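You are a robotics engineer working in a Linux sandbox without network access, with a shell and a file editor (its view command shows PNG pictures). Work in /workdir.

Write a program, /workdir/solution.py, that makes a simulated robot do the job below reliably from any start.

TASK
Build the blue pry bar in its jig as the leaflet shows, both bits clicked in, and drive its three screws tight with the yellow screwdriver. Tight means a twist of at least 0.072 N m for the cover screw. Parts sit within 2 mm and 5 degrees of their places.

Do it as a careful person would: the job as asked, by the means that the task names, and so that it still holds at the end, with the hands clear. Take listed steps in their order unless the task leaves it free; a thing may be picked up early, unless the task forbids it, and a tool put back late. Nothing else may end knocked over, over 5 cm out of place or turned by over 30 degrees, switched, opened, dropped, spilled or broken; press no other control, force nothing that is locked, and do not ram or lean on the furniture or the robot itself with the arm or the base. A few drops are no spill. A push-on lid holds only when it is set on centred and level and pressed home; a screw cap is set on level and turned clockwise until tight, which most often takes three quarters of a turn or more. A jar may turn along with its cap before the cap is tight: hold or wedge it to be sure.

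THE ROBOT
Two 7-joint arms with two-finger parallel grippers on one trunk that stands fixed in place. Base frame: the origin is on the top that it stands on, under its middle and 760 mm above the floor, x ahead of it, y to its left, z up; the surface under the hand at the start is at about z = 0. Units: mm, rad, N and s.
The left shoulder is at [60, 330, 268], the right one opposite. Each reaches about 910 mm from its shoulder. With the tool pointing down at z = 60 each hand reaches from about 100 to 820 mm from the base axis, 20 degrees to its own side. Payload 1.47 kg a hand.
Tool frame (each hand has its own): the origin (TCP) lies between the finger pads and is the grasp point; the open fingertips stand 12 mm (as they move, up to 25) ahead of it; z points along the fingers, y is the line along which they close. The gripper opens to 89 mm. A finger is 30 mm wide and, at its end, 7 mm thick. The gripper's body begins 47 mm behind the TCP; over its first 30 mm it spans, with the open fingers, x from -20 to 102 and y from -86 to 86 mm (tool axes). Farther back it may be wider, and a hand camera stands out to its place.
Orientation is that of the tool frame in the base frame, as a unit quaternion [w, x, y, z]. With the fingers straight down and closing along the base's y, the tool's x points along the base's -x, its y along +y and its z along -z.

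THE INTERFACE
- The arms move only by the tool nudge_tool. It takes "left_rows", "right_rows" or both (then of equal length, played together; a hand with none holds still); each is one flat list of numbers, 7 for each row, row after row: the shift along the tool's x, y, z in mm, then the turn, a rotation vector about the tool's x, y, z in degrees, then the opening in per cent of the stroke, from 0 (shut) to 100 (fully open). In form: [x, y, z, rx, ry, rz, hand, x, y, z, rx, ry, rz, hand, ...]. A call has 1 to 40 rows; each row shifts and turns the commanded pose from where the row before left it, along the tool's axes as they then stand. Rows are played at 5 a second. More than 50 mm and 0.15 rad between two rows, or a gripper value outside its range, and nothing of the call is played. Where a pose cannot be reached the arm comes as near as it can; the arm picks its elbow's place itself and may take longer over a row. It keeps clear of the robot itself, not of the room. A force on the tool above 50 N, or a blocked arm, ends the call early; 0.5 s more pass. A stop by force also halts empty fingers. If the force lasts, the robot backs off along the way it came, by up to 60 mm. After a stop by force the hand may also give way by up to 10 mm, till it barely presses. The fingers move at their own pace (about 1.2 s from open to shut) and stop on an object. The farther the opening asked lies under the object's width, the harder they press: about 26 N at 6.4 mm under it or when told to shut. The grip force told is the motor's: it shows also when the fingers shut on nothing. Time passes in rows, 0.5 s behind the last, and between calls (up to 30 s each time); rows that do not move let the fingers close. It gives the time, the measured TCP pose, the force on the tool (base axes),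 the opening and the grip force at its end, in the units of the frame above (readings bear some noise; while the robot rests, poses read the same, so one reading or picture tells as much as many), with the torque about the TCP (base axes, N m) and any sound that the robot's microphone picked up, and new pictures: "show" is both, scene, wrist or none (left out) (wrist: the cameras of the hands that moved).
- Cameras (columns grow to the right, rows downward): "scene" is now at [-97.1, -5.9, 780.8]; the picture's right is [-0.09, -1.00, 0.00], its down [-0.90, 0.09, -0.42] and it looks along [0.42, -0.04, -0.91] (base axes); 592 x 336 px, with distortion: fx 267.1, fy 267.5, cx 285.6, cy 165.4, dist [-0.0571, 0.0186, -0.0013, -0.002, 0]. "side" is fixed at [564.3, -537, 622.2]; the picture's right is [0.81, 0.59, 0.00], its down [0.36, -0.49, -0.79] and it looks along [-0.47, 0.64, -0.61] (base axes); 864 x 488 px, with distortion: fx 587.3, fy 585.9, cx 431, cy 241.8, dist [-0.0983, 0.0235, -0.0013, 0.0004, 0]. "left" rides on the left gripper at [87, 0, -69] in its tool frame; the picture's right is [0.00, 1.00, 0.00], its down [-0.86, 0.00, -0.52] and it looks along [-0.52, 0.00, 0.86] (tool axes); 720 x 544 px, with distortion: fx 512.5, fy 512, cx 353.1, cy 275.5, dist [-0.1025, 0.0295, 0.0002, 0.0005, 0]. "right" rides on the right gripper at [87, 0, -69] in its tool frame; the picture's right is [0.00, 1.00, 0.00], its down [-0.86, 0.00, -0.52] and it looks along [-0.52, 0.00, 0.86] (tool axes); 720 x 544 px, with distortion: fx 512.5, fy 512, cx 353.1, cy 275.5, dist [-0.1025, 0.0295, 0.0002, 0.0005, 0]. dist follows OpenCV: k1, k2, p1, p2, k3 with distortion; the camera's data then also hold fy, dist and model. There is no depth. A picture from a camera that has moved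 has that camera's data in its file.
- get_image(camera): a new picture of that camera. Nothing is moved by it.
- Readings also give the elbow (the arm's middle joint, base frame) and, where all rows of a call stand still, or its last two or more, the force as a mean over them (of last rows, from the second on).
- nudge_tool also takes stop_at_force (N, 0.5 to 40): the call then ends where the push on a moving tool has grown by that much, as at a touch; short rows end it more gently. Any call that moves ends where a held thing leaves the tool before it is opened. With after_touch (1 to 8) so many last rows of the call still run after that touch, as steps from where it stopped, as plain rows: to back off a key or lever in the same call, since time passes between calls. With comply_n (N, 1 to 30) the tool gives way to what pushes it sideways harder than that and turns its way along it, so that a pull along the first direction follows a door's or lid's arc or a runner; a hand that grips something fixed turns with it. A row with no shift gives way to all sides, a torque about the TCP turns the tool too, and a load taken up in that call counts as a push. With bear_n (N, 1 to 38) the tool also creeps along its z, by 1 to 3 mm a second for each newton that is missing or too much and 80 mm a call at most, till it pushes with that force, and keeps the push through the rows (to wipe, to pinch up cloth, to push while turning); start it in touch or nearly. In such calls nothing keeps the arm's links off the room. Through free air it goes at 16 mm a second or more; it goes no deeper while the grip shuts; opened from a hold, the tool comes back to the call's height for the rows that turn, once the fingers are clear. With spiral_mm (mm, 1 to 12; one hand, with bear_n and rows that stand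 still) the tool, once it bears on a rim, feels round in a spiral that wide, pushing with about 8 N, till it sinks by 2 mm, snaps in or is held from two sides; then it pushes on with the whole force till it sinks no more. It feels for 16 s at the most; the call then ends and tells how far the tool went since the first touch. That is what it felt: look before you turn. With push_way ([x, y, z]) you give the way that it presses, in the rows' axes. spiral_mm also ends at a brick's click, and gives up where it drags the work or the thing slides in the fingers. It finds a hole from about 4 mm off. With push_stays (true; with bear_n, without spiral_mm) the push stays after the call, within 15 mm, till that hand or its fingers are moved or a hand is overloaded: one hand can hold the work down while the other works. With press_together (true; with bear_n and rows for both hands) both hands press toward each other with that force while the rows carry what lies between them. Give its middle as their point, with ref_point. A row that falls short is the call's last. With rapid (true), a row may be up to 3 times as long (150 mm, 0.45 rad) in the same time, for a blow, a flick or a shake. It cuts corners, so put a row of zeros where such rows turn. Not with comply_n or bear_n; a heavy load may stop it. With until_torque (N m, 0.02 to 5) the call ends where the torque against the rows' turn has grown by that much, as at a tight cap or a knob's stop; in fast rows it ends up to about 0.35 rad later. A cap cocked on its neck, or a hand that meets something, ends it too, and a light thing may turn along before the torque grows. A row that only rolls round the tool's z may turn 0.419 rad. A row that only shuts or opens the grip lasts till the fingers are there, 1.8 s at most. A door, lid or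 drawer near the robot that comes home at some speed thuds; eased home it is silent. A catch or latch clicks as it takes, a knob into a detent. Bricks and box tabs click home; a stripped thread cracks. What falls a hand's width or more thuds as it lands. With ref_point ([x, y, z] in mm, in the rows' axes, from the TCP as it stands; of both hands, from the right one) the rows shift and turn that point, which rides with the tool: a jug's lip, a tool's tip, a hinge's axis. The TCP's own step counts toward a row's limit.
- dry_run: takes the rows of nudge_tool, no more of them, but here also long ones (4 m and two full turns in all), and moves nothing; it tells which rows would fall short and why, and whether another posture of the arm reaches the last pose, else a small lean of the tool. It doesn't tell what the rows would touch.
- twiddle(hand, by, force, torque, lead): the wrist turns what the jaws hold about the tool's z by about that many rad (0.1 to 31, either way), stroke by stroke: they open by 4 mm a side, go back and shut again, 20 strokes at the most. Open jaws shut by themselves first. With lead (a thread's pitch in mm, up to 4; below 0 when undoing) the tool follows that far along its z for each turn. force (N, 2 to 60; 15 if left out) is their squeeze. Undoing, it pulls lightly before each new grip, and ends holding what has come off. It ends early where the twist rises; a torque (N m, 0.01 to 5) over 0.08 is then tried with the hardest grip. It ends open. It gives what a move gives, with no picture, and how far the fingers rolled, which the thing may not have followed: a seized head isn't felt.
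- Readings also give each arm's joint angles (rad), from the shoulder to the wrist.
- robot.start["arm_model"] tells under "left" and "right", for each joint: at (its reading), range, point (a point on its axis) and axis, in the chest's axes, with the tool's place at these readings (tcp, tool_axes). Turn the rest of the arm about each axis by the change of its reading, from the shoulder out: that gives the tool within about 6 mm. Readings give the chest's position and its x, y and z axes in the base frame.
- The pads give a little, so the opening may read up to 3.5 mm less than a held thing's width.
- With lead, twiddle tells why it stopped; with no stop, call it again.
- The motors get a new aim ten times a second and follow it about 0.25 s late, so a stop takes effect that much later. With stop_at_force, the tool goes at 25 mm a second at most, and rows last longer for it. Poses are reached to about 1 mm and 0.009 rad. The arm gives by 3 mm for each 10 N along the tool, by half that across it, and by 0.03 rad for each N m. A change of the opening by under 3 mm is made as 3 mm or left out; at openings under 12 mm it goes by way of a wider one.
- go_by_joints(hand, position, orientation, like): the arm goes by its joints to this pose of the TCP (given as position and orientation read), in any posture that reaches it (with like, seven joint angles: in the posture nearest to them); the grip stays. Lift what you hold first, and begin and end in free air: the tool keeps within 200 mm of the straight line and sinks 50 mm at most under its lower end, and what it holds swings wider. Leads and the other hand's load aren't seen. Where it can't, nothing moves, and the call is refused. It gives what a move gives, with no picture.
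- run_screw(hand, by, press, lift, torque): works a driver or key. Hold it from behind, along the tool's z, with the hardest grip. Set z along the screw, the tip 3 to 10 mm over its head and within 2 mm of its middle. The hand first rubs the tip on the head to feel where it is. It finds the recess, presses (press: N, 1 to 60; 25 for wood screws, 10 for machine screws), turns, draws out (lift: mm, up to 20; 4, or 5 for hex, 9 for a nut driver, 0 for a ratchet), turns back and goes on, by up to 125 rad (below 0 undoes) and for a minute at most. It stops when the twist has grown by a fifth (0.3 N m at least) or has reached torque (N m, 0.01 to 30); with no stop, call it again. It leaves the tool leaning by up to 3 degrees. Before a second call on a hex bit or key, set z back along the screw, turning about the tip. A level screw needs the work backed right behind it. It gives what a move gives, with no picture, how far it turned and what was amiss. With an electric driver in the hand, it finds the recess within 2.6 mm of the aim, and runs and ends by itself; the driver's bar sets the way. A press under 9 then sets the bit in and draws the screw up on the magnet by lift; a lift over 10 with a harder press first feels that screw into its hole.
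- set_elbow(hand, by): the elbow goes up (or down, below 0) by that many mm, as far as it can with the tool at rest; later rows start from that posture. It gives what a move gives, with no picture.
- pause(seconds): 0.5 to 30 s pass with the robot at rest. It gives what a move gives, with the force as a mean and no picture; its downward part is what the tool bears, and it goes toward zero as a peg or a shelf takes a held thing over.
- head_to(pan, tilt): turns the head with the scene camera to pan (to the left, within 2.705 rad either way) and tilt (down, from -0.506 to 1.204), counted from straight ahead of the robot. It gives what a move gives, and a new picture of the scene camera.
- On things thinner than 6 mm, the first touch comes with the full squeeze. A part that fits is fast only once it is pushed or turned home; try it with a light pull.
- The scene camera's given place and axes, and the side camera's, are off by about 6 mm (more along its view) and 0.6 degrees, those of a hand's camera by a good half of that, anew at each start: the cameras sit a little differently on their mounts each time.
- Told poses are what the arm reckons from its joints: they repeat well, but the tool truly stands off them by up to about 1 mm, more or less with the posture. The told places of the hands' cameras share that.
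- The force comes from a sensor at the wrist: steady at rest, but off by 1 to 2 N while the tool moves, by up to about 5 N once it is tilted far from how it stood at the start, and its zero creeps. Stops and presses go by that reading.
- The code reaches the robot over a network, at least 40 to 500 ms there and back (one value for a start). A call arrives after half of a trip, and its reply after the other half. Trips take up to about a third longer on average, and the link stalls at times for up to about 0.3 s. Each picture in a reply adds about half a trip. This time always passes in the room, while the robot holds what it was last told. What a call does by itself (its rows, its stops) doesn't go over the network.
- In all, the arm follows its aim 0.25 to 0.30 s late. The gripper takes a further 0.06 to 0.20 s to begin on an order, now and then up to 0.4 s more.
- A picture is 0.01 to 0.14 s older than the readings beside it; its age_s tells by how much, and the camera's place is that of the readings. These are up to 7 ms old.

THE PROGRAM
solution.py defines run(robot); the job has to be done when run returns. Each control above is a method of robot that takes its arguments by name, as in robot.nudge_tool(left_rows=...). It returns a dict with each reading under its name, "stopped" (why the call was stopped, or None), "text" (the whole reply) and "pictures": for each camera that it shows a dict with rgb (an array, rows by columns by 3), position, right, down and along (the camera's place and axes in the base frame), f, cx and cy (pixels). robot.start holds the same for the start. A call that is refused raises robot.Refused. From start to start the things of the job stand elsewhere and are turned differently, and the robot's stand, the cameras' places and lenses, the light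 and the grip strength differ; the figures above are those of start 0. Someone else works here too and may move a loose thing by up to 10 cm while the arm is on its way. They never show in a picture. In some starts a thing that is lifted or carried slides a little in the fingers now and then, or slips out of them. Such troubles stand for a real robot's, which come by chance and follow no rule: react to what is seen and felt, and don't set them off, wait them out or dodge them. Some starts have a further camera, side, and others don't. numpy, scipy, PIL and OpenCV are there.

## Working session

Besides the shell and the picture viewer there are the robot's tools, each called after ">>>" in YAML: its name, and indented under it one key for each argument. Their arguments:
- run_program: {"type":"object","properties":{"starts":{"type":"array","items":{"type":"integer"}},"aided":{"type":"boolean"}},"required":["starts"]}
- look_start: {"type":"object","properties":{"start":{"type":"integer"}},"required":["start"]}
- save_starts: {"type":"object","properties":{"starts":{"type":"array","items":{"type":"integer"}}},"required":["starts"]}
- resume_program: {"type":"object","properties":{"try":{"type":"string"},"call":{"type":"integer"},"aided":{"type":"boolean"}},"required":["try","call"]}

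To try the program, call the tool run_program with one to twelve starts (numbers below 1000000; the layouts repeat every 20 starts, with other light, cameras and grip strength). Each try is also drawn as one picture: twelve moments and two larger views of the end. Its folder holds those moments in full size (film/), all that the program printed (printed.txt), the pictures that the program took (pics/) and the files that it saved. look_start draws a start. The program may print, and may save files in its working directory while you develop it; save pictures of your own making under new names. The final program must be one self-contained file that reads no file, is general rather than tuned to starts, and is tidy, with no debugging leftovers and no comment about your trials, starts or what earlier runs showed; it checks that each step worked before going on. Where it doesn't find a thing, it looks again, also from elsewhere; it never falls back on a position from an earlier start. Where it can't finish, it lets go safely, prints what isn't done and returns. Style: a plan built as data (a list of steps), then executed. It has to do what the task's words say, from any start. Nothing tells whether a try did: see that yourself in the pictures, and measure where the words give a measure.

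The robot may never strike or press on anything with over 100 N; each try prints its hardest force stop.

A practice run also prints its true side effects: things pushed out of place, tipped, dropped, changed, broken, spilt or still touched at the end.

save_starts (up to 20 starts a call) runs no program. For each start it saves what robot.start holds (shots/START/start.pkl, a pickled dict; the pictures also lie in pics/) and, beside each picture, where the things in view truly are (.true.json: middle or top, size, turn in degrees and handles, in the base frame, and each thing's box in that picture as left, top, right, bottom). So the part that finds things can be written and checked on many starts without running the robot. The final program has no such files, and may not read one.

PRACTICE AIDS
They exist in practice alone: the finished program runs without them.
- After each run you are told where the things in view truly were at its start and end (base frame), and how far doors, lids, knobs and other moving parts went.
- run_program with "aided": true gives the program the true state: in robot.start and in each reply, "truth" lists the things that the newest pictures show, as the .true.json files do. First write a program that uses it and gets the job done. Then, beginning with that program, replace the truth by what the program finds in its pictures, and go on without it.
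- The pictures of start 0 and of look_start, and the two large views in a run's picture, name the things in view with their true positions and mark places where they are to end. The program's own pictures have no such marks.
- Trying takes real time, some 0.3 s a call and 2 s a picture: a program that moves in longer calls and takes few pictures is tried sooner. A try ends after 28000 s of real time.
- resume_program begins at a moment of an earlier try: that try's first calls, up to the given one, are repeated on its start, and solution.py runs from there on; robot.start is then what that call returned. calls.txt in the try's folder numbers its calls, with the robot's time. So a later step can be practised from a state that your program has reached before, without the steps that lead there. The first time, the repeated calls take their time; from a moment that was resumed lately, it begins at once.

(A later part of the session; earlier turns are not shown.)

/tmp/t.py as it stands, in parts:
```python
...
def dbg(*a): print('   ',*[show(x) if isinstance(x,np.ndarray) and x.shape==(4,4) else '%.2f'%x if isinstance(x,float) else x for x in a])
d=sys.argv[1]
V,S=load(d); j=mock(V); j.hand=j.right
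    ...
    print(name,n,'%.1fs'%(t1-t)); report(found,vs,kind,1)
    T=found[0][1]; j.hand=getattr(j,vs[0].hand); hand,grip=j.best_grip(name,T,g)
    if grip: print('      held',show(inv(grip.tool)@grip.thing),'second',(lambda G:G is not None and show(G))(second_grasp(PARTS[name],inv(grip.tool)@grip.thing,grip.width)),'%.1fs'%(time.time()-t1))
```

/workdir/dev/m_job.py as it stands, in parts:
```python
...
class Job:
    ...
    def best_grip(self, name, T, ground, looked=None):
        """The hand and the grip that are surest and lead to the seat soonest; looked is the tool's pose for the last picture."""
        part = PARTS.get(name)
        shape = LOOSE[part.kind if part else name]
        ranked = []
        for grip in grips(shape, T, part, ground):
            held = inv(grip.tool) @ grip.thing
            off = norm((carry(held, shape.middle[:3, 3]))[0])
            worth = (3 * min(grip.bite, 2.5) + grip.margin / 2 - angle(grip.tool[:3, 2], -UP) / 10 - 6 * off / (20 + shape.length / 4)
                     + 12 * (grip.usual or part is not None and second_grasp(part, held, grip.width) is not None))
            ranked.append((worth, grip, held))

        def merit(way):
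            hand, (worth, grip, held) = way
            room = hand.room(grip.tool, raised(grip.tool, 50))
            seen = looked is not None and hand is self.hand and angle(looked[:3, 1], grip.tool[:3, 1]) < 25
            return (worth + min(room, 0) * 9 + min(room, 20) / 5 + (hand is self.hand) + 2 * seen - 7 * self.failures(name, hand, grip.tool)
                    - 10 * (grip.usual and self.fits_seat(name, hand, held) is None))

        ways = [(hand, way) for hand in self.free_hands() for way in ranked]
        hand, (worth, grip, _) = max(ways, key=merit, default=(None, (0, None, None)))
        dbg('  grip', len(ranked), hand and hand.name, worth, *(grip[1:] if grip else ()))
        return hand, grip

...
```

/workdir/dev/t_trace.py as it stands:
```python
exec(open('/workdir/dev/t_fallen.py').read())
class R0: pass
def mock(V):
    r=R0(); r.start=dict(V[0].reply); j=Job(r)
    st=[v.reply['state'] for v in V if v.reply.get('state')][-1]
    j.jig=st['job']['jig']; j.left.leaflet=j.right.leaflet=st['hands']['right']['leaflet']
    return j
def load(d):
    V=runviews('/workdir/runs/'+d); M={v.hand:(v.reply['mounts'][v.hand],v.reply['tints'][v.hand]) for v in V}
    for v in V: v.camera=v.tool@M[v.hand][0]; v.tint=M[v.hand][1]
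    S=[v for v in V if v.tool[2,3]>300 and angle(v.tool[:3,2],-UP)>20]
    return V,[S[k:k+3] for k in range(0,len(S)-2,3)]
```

```bash
cd /workdir; sed -i 's/off = norm((carry(held, shape.middle\[:3, 3\]))\[0\])/off = abs((held @ shape.middle)[0, 3])/' dev/m_job.py
sed -i 's/^    T=found\[0\]\[1\];/    ims.append(np.hstack([crop_at(v,tr["centre"],(45,35) if shape.length<30 else (90,70),4 if shape.length<30 else 2,[(shape,found[0][1])]) for v in vs])); tile(ims,2,"\/tmp\/%s.png"%d)\n    T=found[0][1];/; s/^d=sys.argv\[1\]/d=sys.argv[1]; ims=[]/' /tmp/t.py; cp /tmp/t.py dev/t_close.py
export OMP_NUM_THREADS=1; (timeout 560 python3 /tmp/t.py 030_start3 > /tmp/o3.txt 2>&1 &  timeout 560 python3 /tmp/t.py 030_start5 > /tmp/o5.txt 2>&1; wait); cat /tmp/o3.txt /tmp/o5.txt | cut -c1-200
```

```text
front screw 31 4.5s
   0.320 [ 225. -110.   24.] tilt 151 yaw 24 | d=7.2 tilt 78 26.0
      grip 666 left 21.00 [225.94 -109.35 52.46 | 180.00 -20.00 24.00] 4.77 12 4.17 False
      held [-11.33 0.00 18.34 | 0.00 -8.53 -180.00] second [9.00 0.00 34.09 | 180.00 0.00 0.00] 2.1s
middle screw 42 4.1s
   0.319 [204. -40.  12.] tilt 76 yaw -143 | d=0.6 tilt 78 -56.0
      grip 643 left 13.50 [202.78 -40.45 32.98 | 180.00 0.00 -143.49] 8.89 12 3.99 False
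      held [-8.75 0.00 22.95 | -180.00 -76.36 -0.00] second False 1.2s
rear screw 52 4.2s
   0.347 [198. -43.  17.] tilt 157 yaw 123 | d=7.1 tilt 78 -57.0
      grip 691 left 19.05 [201.43 -47.31 46.53 | -180.00 -20.00 -56.58] 4.77 12 2.35 False
      held [-9.84 0.00 20.11 | 0.00 43.19 180.00] second [0.00 0.00 34.09 | 180.00 0.00 0.00] 2.0s
green bit 62 5.8s
   0.413 [182. -71.   3.] tilt 62 yaw 112 | d=0.6 tilt 120 -67.0
      grip 201 left 6.30 [172.66 -47.96 13.64 | -180.00 -40.00 -68.26] 5.90 12 3.60 False
      held [12.51 0.00 24.51 | 0.00 41.82 -180.00] second False 1.1s
red bit 72 5.2s
   0.422 [222. -75.   9.] tilt 109 yaw -106 | d=2.3 tilt 31 -106.0
      grip 545 left 13.50 [222.90 -72.77 32.61 | 180.00 0.00 -106.19] 7.25 12 2.93 False
      held [1.86 0.00 23.97 | 180.00 -21.60 0.00] second False 1.0s
clip 82 10.4s
   0.382 [206. -16.  21.] tilt 27 yaw -92 | d=0.6 tilt 25 -92.0
      grip 197 left 22.82 [195.61 -17.77 41.97 | -154.52 7.81 -91.95] 11.80 12 3.00 True
      held [-8.12 0.00 25.92 | 180.00 0.00 0.00] second False 0.7s
back plate 107 9.1s
   0.506 [238. -22.  24.] tilt 1 yaw -87 | d=2.8 tilt 1 -87.0
      grip 363 left 20.07 [239.35 -48.25 38.36 | -179.97 0.75 -87.28] 22.00 6 5.50 True
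      held [-22.87 0.00 22.13 | 180.00 0.00 0.00] second False 0.7s
core 117 8.8s
   0.274 [261. -75.  13.] tilt 172 yaw -94 | d=0.5 tilt 6 -94.0
      grip 309 left 24.23 [261.19 -76.89 32.82 | -180.00 0.00 -93.79] 22.51 12 2.30 False
      held [-15.12 0.32 15.19 | 6.12 -5.41 0.00] second [-20.00 0.00 23.13 | 180.00 0.00 0.00] 0.6s
cover plate 127 11.0s
   0.573 [308.   4.  15.] tilt 31 yaw -87 | d=0.6 tilt 30 -87.0
      grip 283 left 9.80 [303.28 -28.53 39.69 | 180.00 0.00 -86.83] 6.86 12 2.33 False
      held [-31.80 -6.03 26.36 | 149.35 0.13 0.00] second False 0.5s
```

```bash
cd /workdir; wc /tmp/o3.txt /tmp/o5.txt; ls -la /tmp/030*.png
```

```text
   0    0    0 /tmp/o3.txt
  36  404 2261 /tmp/o5.txt
  36  404 2261 total
-rw-r--r-- 1 agent agent 1017312 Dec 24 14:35 /tmp/030_start3.png
-rw-r--r-- 1 agent agent 1907267 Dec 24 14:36 /tmp/030_start5.png
```

View /tmp/030_start5.png

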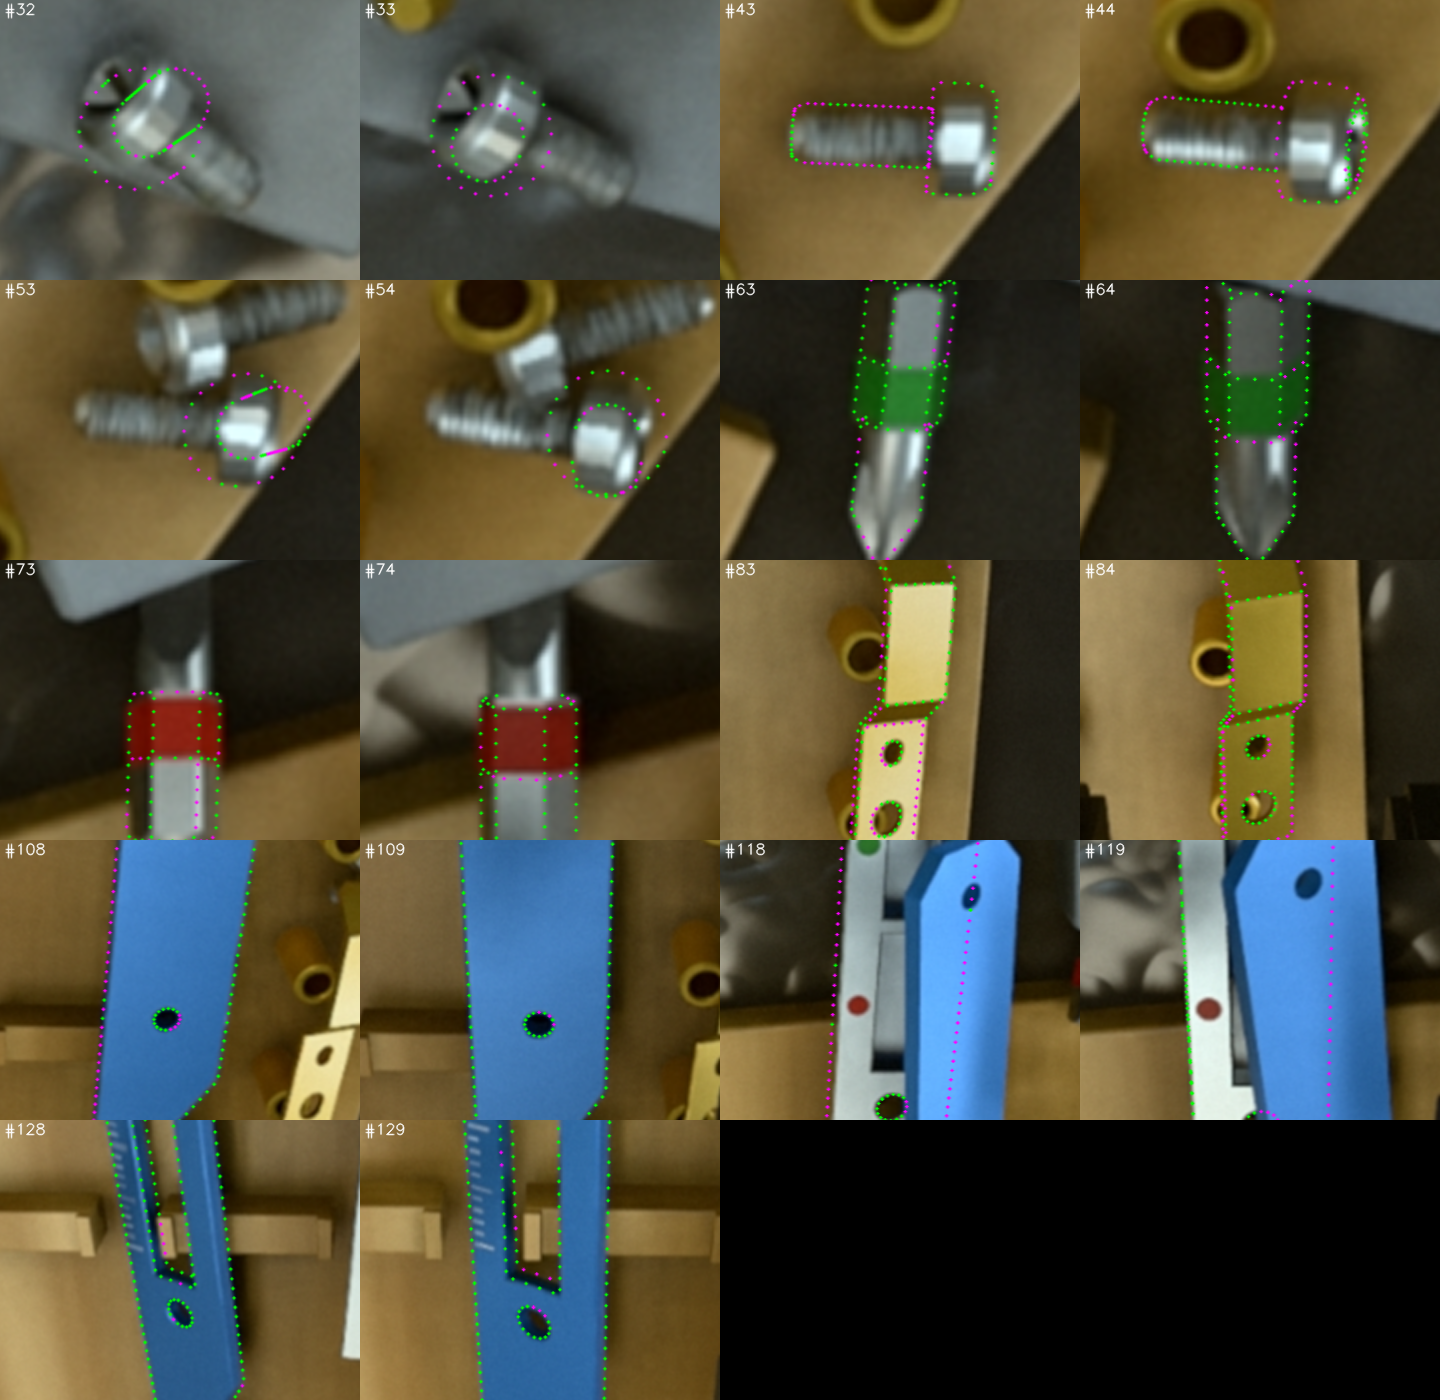

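```bash
cd /workdir; ls; ls dev; wc -l dev/m_*.py solution.py; cat dev/build.sh
```

```text
dev
pics
runs
shots
solution.py
start0
an1.py
ba0.py
ba1.py
ba_drv.py
ba_jig.pkl
ba_tray.pkl
base0.py
brief.py
build.sh
cal1.pkl
cal1.py
cal2.py
call.py
edit.py
lay.py
layouts.pkl
logwrap.py
m_fallen.py
m_find.py
m_grasp.py
m_head.py
m_job.py
m_job_draft.py
m_job_v1.py
m_job_v2.py
m_job_v3.py
m_motion.py
m_shapes.py
m_vision.py
mont.py
motion0.py
mounts.pkl
resume.sh
short.sh
t_board.py
t_close.py
t_fallen.py
t_find.py
t_heads.py
t_room.py
t_sight.py
t_trace.py
tools.py
vis0.py
x_collect.py
x_drag.py
x_drive.py
x_drop.py
x_hand.py
x_meet.py
x_reach.py
x_reach2.py
x_slide.py
   171 dev/m_fallen.py
   209 dev/m_find.py
    77 dev/m_grasp.py
    77 dev/m_head.py
   971 dev/m_job.py
   240 dev/m_job_draft.py
   589 dev/m_job_v1.py
   711 dev/m_job_v2.py
   816 dev/m_job_v3.py
   191 dev/m_motion.py
   263 dev/m_shapes.py
   200 dev/m_vision.py
  2233 solution.py
  6748 total
#!/bin/bash
# usage: build.sh [-l] files...   (-l adds the dev logging wrapper)
cd /workdir/dev
if [ "$1" = "-l" ]; then shift; L=logwrap.py; fi
cat m_head.py m_shapes.py m_vision.py m_find.py m_fallen.py m_motion.py m_grasp.py "$@" $L > ../solution.py
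python3 -c "import ast;ast.parse(open('/workdir/solution.py').read())"
```

```bash
cd /workdir; cat dev/m_head.py dev/m_shapes.py
```

```text
import copy
from collections import Counter, namedtuple
from functools import lru_cache

import cv2
import numpy as np
from scipy.spatial import ConvexHull
from scipy.spatial.transform import Rotation


# ---------------------------------------------------------------- poses (4 x 4 matrices; mm and degrees)

def rot(axis, degrees):
    return Rotation.from_euler(axis, degrees, degrees=True).as_matrix()


def turn(vector):
    """The rotation matrix of a rotation vector in degrees."""
    return Rotation.from_rotvec(np.array(vector, float), degrees=True).as_matrix()


def turn_of(R):
    return Rotation.from_matrix(R).as_rotvec(degrees=True)


def pose(p=(0, 0, 0), R=None):
    T = np.eye(4)
    T[:3, 3] = p
    if R is not None:
        T[:3, :3] = R
    return T


def flat(x, y, z, yaw=0.):
    return pose((x, y, z), rot('z', yaw))


def inv(T):
    return pose(-T[:3, :3].T @ T[:3, 3], T[:3, :3].T)


def carry(T, points):
    return np.asarray(points, float) @ T[:3, :3].T + T[:3, 3]


def raised(T, dz):
    return pose((0, 0, dz)) @ T


def norm(v):
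    return np.linalg.norm(v, axis=-1)


def unit(v):
    v = np.asarray(v, float)
    return v / np.maximum(norm(v), 1e-9)[..., None]


def wrap(degrees):
    return (degrees + 180.) % 360. - 180.


def bearing(v):
    return float(np.degrees(np.arctan2(v[1], v[0])))


def angle(a, b):
    return float(np.degrees(np.arccos(np.clip(unit(a) @ unit(b), -1, 1))))


def steps(reach, step):
    """Evenly spaced values from -reach to reach, 0 among them."""
    n = int(np.ceil(reach / step))
    return np.arange(-n, n + 1) * float(step)


UP = np.array([0., 0., 1.])


# ---------------------------------------------------------------- what the things look like

class Shape:
    """A thing as a camera sees it: points on its edges, convex solids that hide edges, and spots of known colour.

    An edge row holds a point, a tangent, the normals of its two faces, and whether it shows as a line when both
    faces are in view. Otherwise it shows only as an outline.
    """

    def __init__(self):
        self.edges = np.zeros((0, 13))
        self.solids = []
        self.corners = np.zeros((0, 3))
        self.spots = []

    def line(self, a, b, n1=UP, n2=UP, mark=True, step=2.):
        a, b = np.array(a, float), np.array(b, float)
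        n = max(1, int(norm(b - a) / step))
        points = a + np.outer((np.arange(n) + .5) / n, b - a)
        rest = np.tile([*unit(b - a), *unit(n1), *unit(n2), mark], (n, 1))
        self.edges = np.vstack([self.edges, np.c_[points, rest]])

    def outline(self, ring, z, mark=False, step=2.):
        """The rim of a level face that lies on the left of the ring."""
        for a, b in zip(ring, [*ring[1:], ring[0]]):
            out = np.array([b[1] - a[1], a[0] - b[0], 0.])
            self.line((*a, z), (*b, z), UP, unit(out) - .03 * UP, mark, step)

    def circle(self, x, y, z, r, n=16):
        for a in np.arange(n) * 2 * np.pi / n:
            c, s = np.cos(a), np.sin(a)
            self.edges = np.vstack([self.edges, [x + r * c, y + r * s, z, -s, c, 0, *UP, *UP, 1]])

    def solid(self, points):
        points = np.array(points, float)
        self.solids.append(np.unique(ConvexHull(points).equations.round(5), axis=0))
        self.corners = np.vstack([self.corners, points])

    def prism(self, ring, low, high):
        self.solid([(*p, z) for p in ring for z in (low, high)])

    def lathe(self, profile, place=np.eye(4), sides=24, marks=(), facets=False, step=2., section=1.):
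        """A body turned about the z of place; profile is a list of (z, radius), marks the z of visible rings."""
        a = np.arange(sides) * 2 * np.pi / sides
        u, v = section * np.cos(a), section * np.sin(a)
        rings = np.array([carry(place, np.c_[r * u, r * v, np.full(sides, z)]) for z, r in profile])
        faces = unit(np.cross(np.roll(rings[:-1], -1, 1) - rings[:-1], rings[1:] - rings[:-1]))
        cap = np.tile(place[:3, 2], (1, sides, 1))
        faces = np.concatenate([-cap, faces, cap])
        for i, (z, _) in enumerate(profile):
            for j in range(sides):
                self.line(rings[i, j], rings[i, (j + 1) % sides], faces[i, j], faces[i + 1, j], z in marks, step)
                if i:
                    self.line(rings[i - 1, j], rings[i, j], faces[i, j - 1], faces[i, j], facets, step)
        for i in range(len(profile) - 1):
            self.solid(rings[i:i + 2].reshape(-1, 3))

    def add(self, other, T):
        """Takes in the edges and solids of another shape that stands at T."""
        turned = (other.edges[:, 3:12].reshape(-1, 3) @ T[:3, :3].T).reshape(-1, 9)
        self.edges = np.vstack([self.edges, np.c_[carry(T, other.edges[:, :3]), turned, other.edges[:, 12]]])
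        self.solids += [planes @ inv(T) for planes in other.solids]
        self.corners = np.vstack([self.corners, carry(T, other.corners)])

    def paint(self, colour, xs, ys, z):
        """Spots that have this colour; 'not blue' and the like for spots that do not."""
        self.spots.append((colour, np.array([(x, y, z) for x in xs for y in ys], float)))


def box(x0, x1, y0, y1):
    return [(x0, y0), (x1, y0), (x1, y1), (x0, y1)]


ALONG_X = pose(R=rot('y', 90) @ rot('z', 90))

# The three plates share one frame: x runs to the pry tip, z = 0 is the underside.
SCREW_HOLES = (-65.5, -11.5, 70.5)
PINS = (-54.5, 60.)
POCKETS = (10., 40.)
DRIVER_LENGTH = 204.
NOTCH = [(-44.6, -11), (-44.2, -9.2), (-46, -7.7), (-44.6, -5.8), (-39.2, -4.1), (-36, -4.4), (-25.3, -11)]
NOSE = [(73.6, -11), (79.5, -6.1), (79.5, 6.1), (73.6, 11)]


def blue_plate(cover):
    s, top = Shape(), 3 if cover else 4
    s.outline([(-79.5, -11), *NOTCH, *NOSE, (-79.5, 11)], top)
    for x in SCREW_HOLES:
        s.circle(x, 0, top, 2.9 if cover else 2.35)
    s.paint('blue', np.arange(-74, 71, 12), [7.5], top)
    s.paint('blue', [-74, -62, -50, *np.arange(-20, 71, 12)], [-7.5], top)
    s.paint('not blue', [-40, -36], [-8.5], top)
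    s.paint('not blue', np.arange(-70, 71, 20), [-16, 16], top)
    s.paint('not blue', [-84, 84], [-6, 0, 6], top)
    s.paint('not blue' if cover else 'blue', np.arange(0, 51, 10), [0], top)
    if cover:
        for part in (box(-79.5, -4.6, -4, 11), box(-25, 73.6, -11, -4.8), box(-5, 73.6, 4.8, 11), box(54.6, 79.5, -6, 6)):
            s.prism(part, 0, top)
        s.outline(box(-4.6, 54.6, -4.8, 4.8)[::-1], top, mark=True)
        for x in PINS:
            s.circle(x, 0, top, 2., 12)
    else:
        s.prism(box(-79.5, 73.6, -4, 11), 0, top)
        s.prism(box(-25, 73.6, -11, 0), 0, top)
        for x in PINS:
            s.lathe([(top, 1.5), (12.5, 1.5), (15.3, .8)], pose((x, 0, 0)), sides=12)
    return s


def core():
    s = Shape()
    ring = [(-79.4, -11), *NOTCH, (87.1, -11), (87.1, 11), (-79.4, 11)]
    s.outline(ring, 6)
    s.edges = s.edges[s.edges[:, 0] < 87]
    s.line((87.1, -11, 6), (87.1, 11, 6))
    s.line((106.5, -10.7, 1), (106.5, 10.7, 1))
    for y in (-1, 1):
        s.line((87.1, 11 * y, 6), (106.5, 10.7 * y, 1), UP, (0, y, 0), False)
    s.prism(box(-79.4, 87.1, -4, 11), 0, 6)
    s.prism(box(-25, 87.1, -11, 0), 0, 6)
    s.solid([(x, y, z) for x, h in ((87.1, 6), (106.5, 1)) for y in (-10.7, 10.7) for z in (0, h)])
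    for x in SCREW_HOLES:
        s.circle(x, 0, 6, 2.9)
    for x in PINS:
        s.circle(x, 0, 6, 2., 12)
    for x, colour in zip(POCKETS, ('red', 'green')):
        s.outline(box(x - 14, x + 14, -4.3, 4.3)[::-1], 6)
        for y in (-7.6, 7.6):
            s.circle(x, y, 6, 1.9, 12)
        s.paint(colour, [x], [-7.6, 7.6], 6)
    s.paint('grey', [-74, -48, -30, -20, 25, 65, 80], [-2, 7], 6)
    return s


def clip():
    """Its origin is under its pin hole."""
    s = Shape()
    back = [(-17.9, 1.2), (4.7, 1.2), (9., 5.8), (26.5, 5.8), (32.3, 1.3), (35., 2.8)]
    for (x0, z0), (x1, z1) in zip(back, back[1:]):
        top = (z0 - z1, 0, x1 - x0)
        s.solid([(x, y, z - d) for x, z in ((x0, z0), (x1, z1)) for y in (-5.9, 5.9) for d in (0, 1.2)])
        s.line((x0, -5.9, z0), (x0, 5.9, z0), top, top, step=1.5)
        for y in (-5.9, 5.9):
            s.line((x0, y, z0), (x1, y, z1), top, (0, y, 0), step=1.5)
    s.line((35, -5.9, 2.8), (35, 5.9, 2.8), step=1.5)
    s.circle(-11, 0, 1.2, 2.95)
    s.circle(0, 0, 1.2, 2., 12)
    s.paint('gold', [-16, -5.5, 3], [-4, 4], 1.2)
    s.paint('gold', [12, 18, 24], [-3.5, 0, 3.5], 5.8)
    s.paint('not gold', [-12, 0, 12, 24], [-9, 9], 1.2)
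    return s


def bit(colour):
    """Its origin is the middle of its axis; x runs to its tip."""
    s = Shape()
    s.lathe([(-12.4, 3.2), (-11.8, 3.67), (-5.7, 3.67), (-.4, 3.67)], ALONG_X, 6, (-12.4, -5.7, -.4), True, 1.)
    if colour == 'red':
        s.solid([(x, y, z * h) for x, h in ((0, 2.4), (12.5, .4)) for y in (-2.2, 2.2) for z in (-1, 1)])
        s.line((12.5, -2.9, .4), (12.5, 2.9, .4), step=1.)
        for y in (-2.95, 2.95):
            s.line((0, y, 0), (12.5, y, .4), step=1.)
    else:
        s.lathe([(0, 2.95), (7.8, 2.95), (12.5, .4)], ALONG_X, step=1.)
    s.paint(colour, [-4.4, -3, -1.7], [-2, 0, 2], 2.8)
    s.paint('not ' + colour, [-9, 3], [-2, 0, 2], 2.8)
    s.paint('grey', [-10, -8, 2, 4, 6, 8, 10], [0], 2.4)
    return s


def screw(whole):
    """Its origin is the end of its shank; z runs to its head."""
    s = Shape()
    s.lathe([(11, 4.45), (14.2, 4.45), (15.3, 4.15), (16, 3.65)], marks=(16,), step=1.)
    s.circle(0, 0, 16, 2.7, 24)
    if whole:
        s.lathe([(0, 2.), (.7, 2.4), (11, 2.4)], step=.6)
        s.paint('grey', [-2.4, 2.4], [-2.4, 2.4], 16)
    return s


def jig():
    """Its origin is on the bench under its middle; x runs the way its arrow points."""
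    s = Shape()
    s.outline(box(-109.7, 109.7, -32.8, 32.8), 16, step=3.)
    s.outline(box(-92.7, 65.8, -7.85, 7.85), 22.2, mark=True)
    s.outline([(84.2, -8.05), (102.2, 0), (84.2, 8.05)], 16, mark=True, step=1.5)
    s.prism(box(-110, 110, -33, 33), 0, 16)
    s.prism(box(-92.7, 65.8, -7.85, 7.85), 16, 22)
    for x, y, top, r in [(x, y, 29.3, 1.4) for x, y in (*box(-75.9, 40.1, -14.5, 14.5), (-96.4, 0))] + [(69.5, 0, 25.6, 1.8)]:
        s.lathe([(16, 3), (top - 3.5, 3), (top, r)], pose((x, y, 0)), sides=12, marks=(top,), step=3.)
    s.paint('yellow', [88, 92], [-2.5, 0, 2.5], 16)
    s.paint('not yellow', [88, 96], [-12, 12], 16)
    s.paint('grey', np.arange(-100, 101, 25), [-28, 26], 16)
    return s


def board():
    """Its origin is on the bench under its middle; x runs along the row of small parts, toward the screws' tubes."""
    s = Shape()
    s.outline(box(-115, 115, -85, 85), 8, step=4.)
    s.prism(box(-115, 115, -85, 85), 0, 8)
    rests = [(x, y, 4, 15, 19) for x in (-66, 54) for y in (-21, 21, 63)]
    for x, y, dx, dy, top in rests + [(-75, -63, 29, 4, 16), (-22, -63, 8.5, 3, 16), (11.5, -63, 8.5, 3, 16)]:
        s.outline(box(x - dx, x + dx, y - dy, y + dy), 16, step=3.)
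        s.prism(box(x - dx, x + dx, y - dy, y + dy), 8, 16)
        for side in (-1, 1) if top > 16 else ():
            s.prism(box(x - dx, x + dx, y + 12 * side, y + dy * side), 16, top)
    for x in (44, 72, 100):
        s.lathe([(8, 4), (22, 4)], pose((x, -63, 0)), sides=12, marks=(22,), step=3.)
    s.paint('wood', np.arange(-108, 109, 36), [-78, -44, 0, 80], 8)
    s.paint('not wood', np.arange(-108, 109, 36), [-94, 94], 8)
    s.paint('not wood', [-124, 124], np.arange(-75, 76, 30), 8)
    return s


def screwdriver():
    """Its origin is the middle of its butt; x runs to its tip. The handle is a rounded square."""
    s = Shape()
    s.lathe([(104, 2.8), (200, 2.8), (DRIVER_LENGTH, .5)], ALONG_X, sides=16)
    a = np.arange(24) * np.pi / 12
    section = 1 - .037 * np.cos(a) + .022 * np.sin(a) + .035 * np.cos(2 * a) - .044 * np.cos(4 * a) + .023 * np.sin(4 * a)
    handle = [(0, 3.7), (1.2, 9.4), (3.8, 13.3), (8.6, 16.3), (17.4, 16.3), (41, 16.1), (54, 16), (66.2, 14.7),
              (78.5, 12.2), (85.2, 12.4), (94.2, 13.3), (99.2, 12.3), (102, 10), (102.9, 3.1)]
    s.lathe(handle, ALONG_X, marks=(17.4, 78.5), step=3., section=section)
    s.paint('yellow', [7, 13, 85, 92, 99], [-7, 0, 7], 10)
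    s.paint('not yellow', [25, 40, 55, 70, 112], [-7, 7], 10)
    return s


def driver_tip():
    """The outline of the screwdriver's end for the hand that holds it; its origin is the point, its axes the tool's."""
    s = Shape()
    for side in (-1, 1):
        s.line((0, 2.9 * side, -24), (0, 2.9 * side, -5), (1, 0, 0), (1, 0, 0), step=1.5)
        s.line((-1, 2.5 * side, 0), (-.5, .9 * side, 0), (1, 0, 0), (1, 0, 0), step=.2)
    return s


def finger_reach(gap):
    """How far the fingertips stand ahead of the TCP at this opening."""
    return float(np.interp(gap, [0, 20, 32, 45, 67, 89], [25, 25.2, 24.8, 23.6, 19.3, 12]))


def fingers(gap):
    """Both fingers in the tool frame, with the edges that show as their outline in the hand's own camera."""
    s = Shape()
    tip = finger_reach(gap)
    for side in (-1, 1):
        s.prism(box(-15.5, 15.5, side * gap / 2, side * (gap / 2 + 8)), -60, tip + .5)
        s.prism(box(-15.5, 15.5, side * gap / 2, side * (gap / 2 + 10)), -60, tip - 17)
        for ends in ([(-9, 0, -1.7), (9, 0, -1.7)], [(-14.35, 0, -7), (-14.43, 0, -32)], [(13, 3, .45), (13, 6, .45)],
                     [(15, 7.52, -5), (15, 7.52, -15)], [(15, 8.46, -22), (15, 8.57, -36)]):
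            s.line(*[(x, side * (gap / 2 + y), tip + z) for x, y, z in ends], (1, 0, 0), (1, 0, 0), step=.8)
    return s


SHAPES = {'jig': jig(), 'board': board(), 'screwdriver': screwdriver(), 'tip': driver_tip(),
          'back plate': blue_plate(False), 'core': core(),
          'cover plate': blue_plate(True), 'clip': clip(), 'red bit': bit('red'), 'green bit': bit('green'),
          'screw': screw(True), 'head': screw(False)}
```

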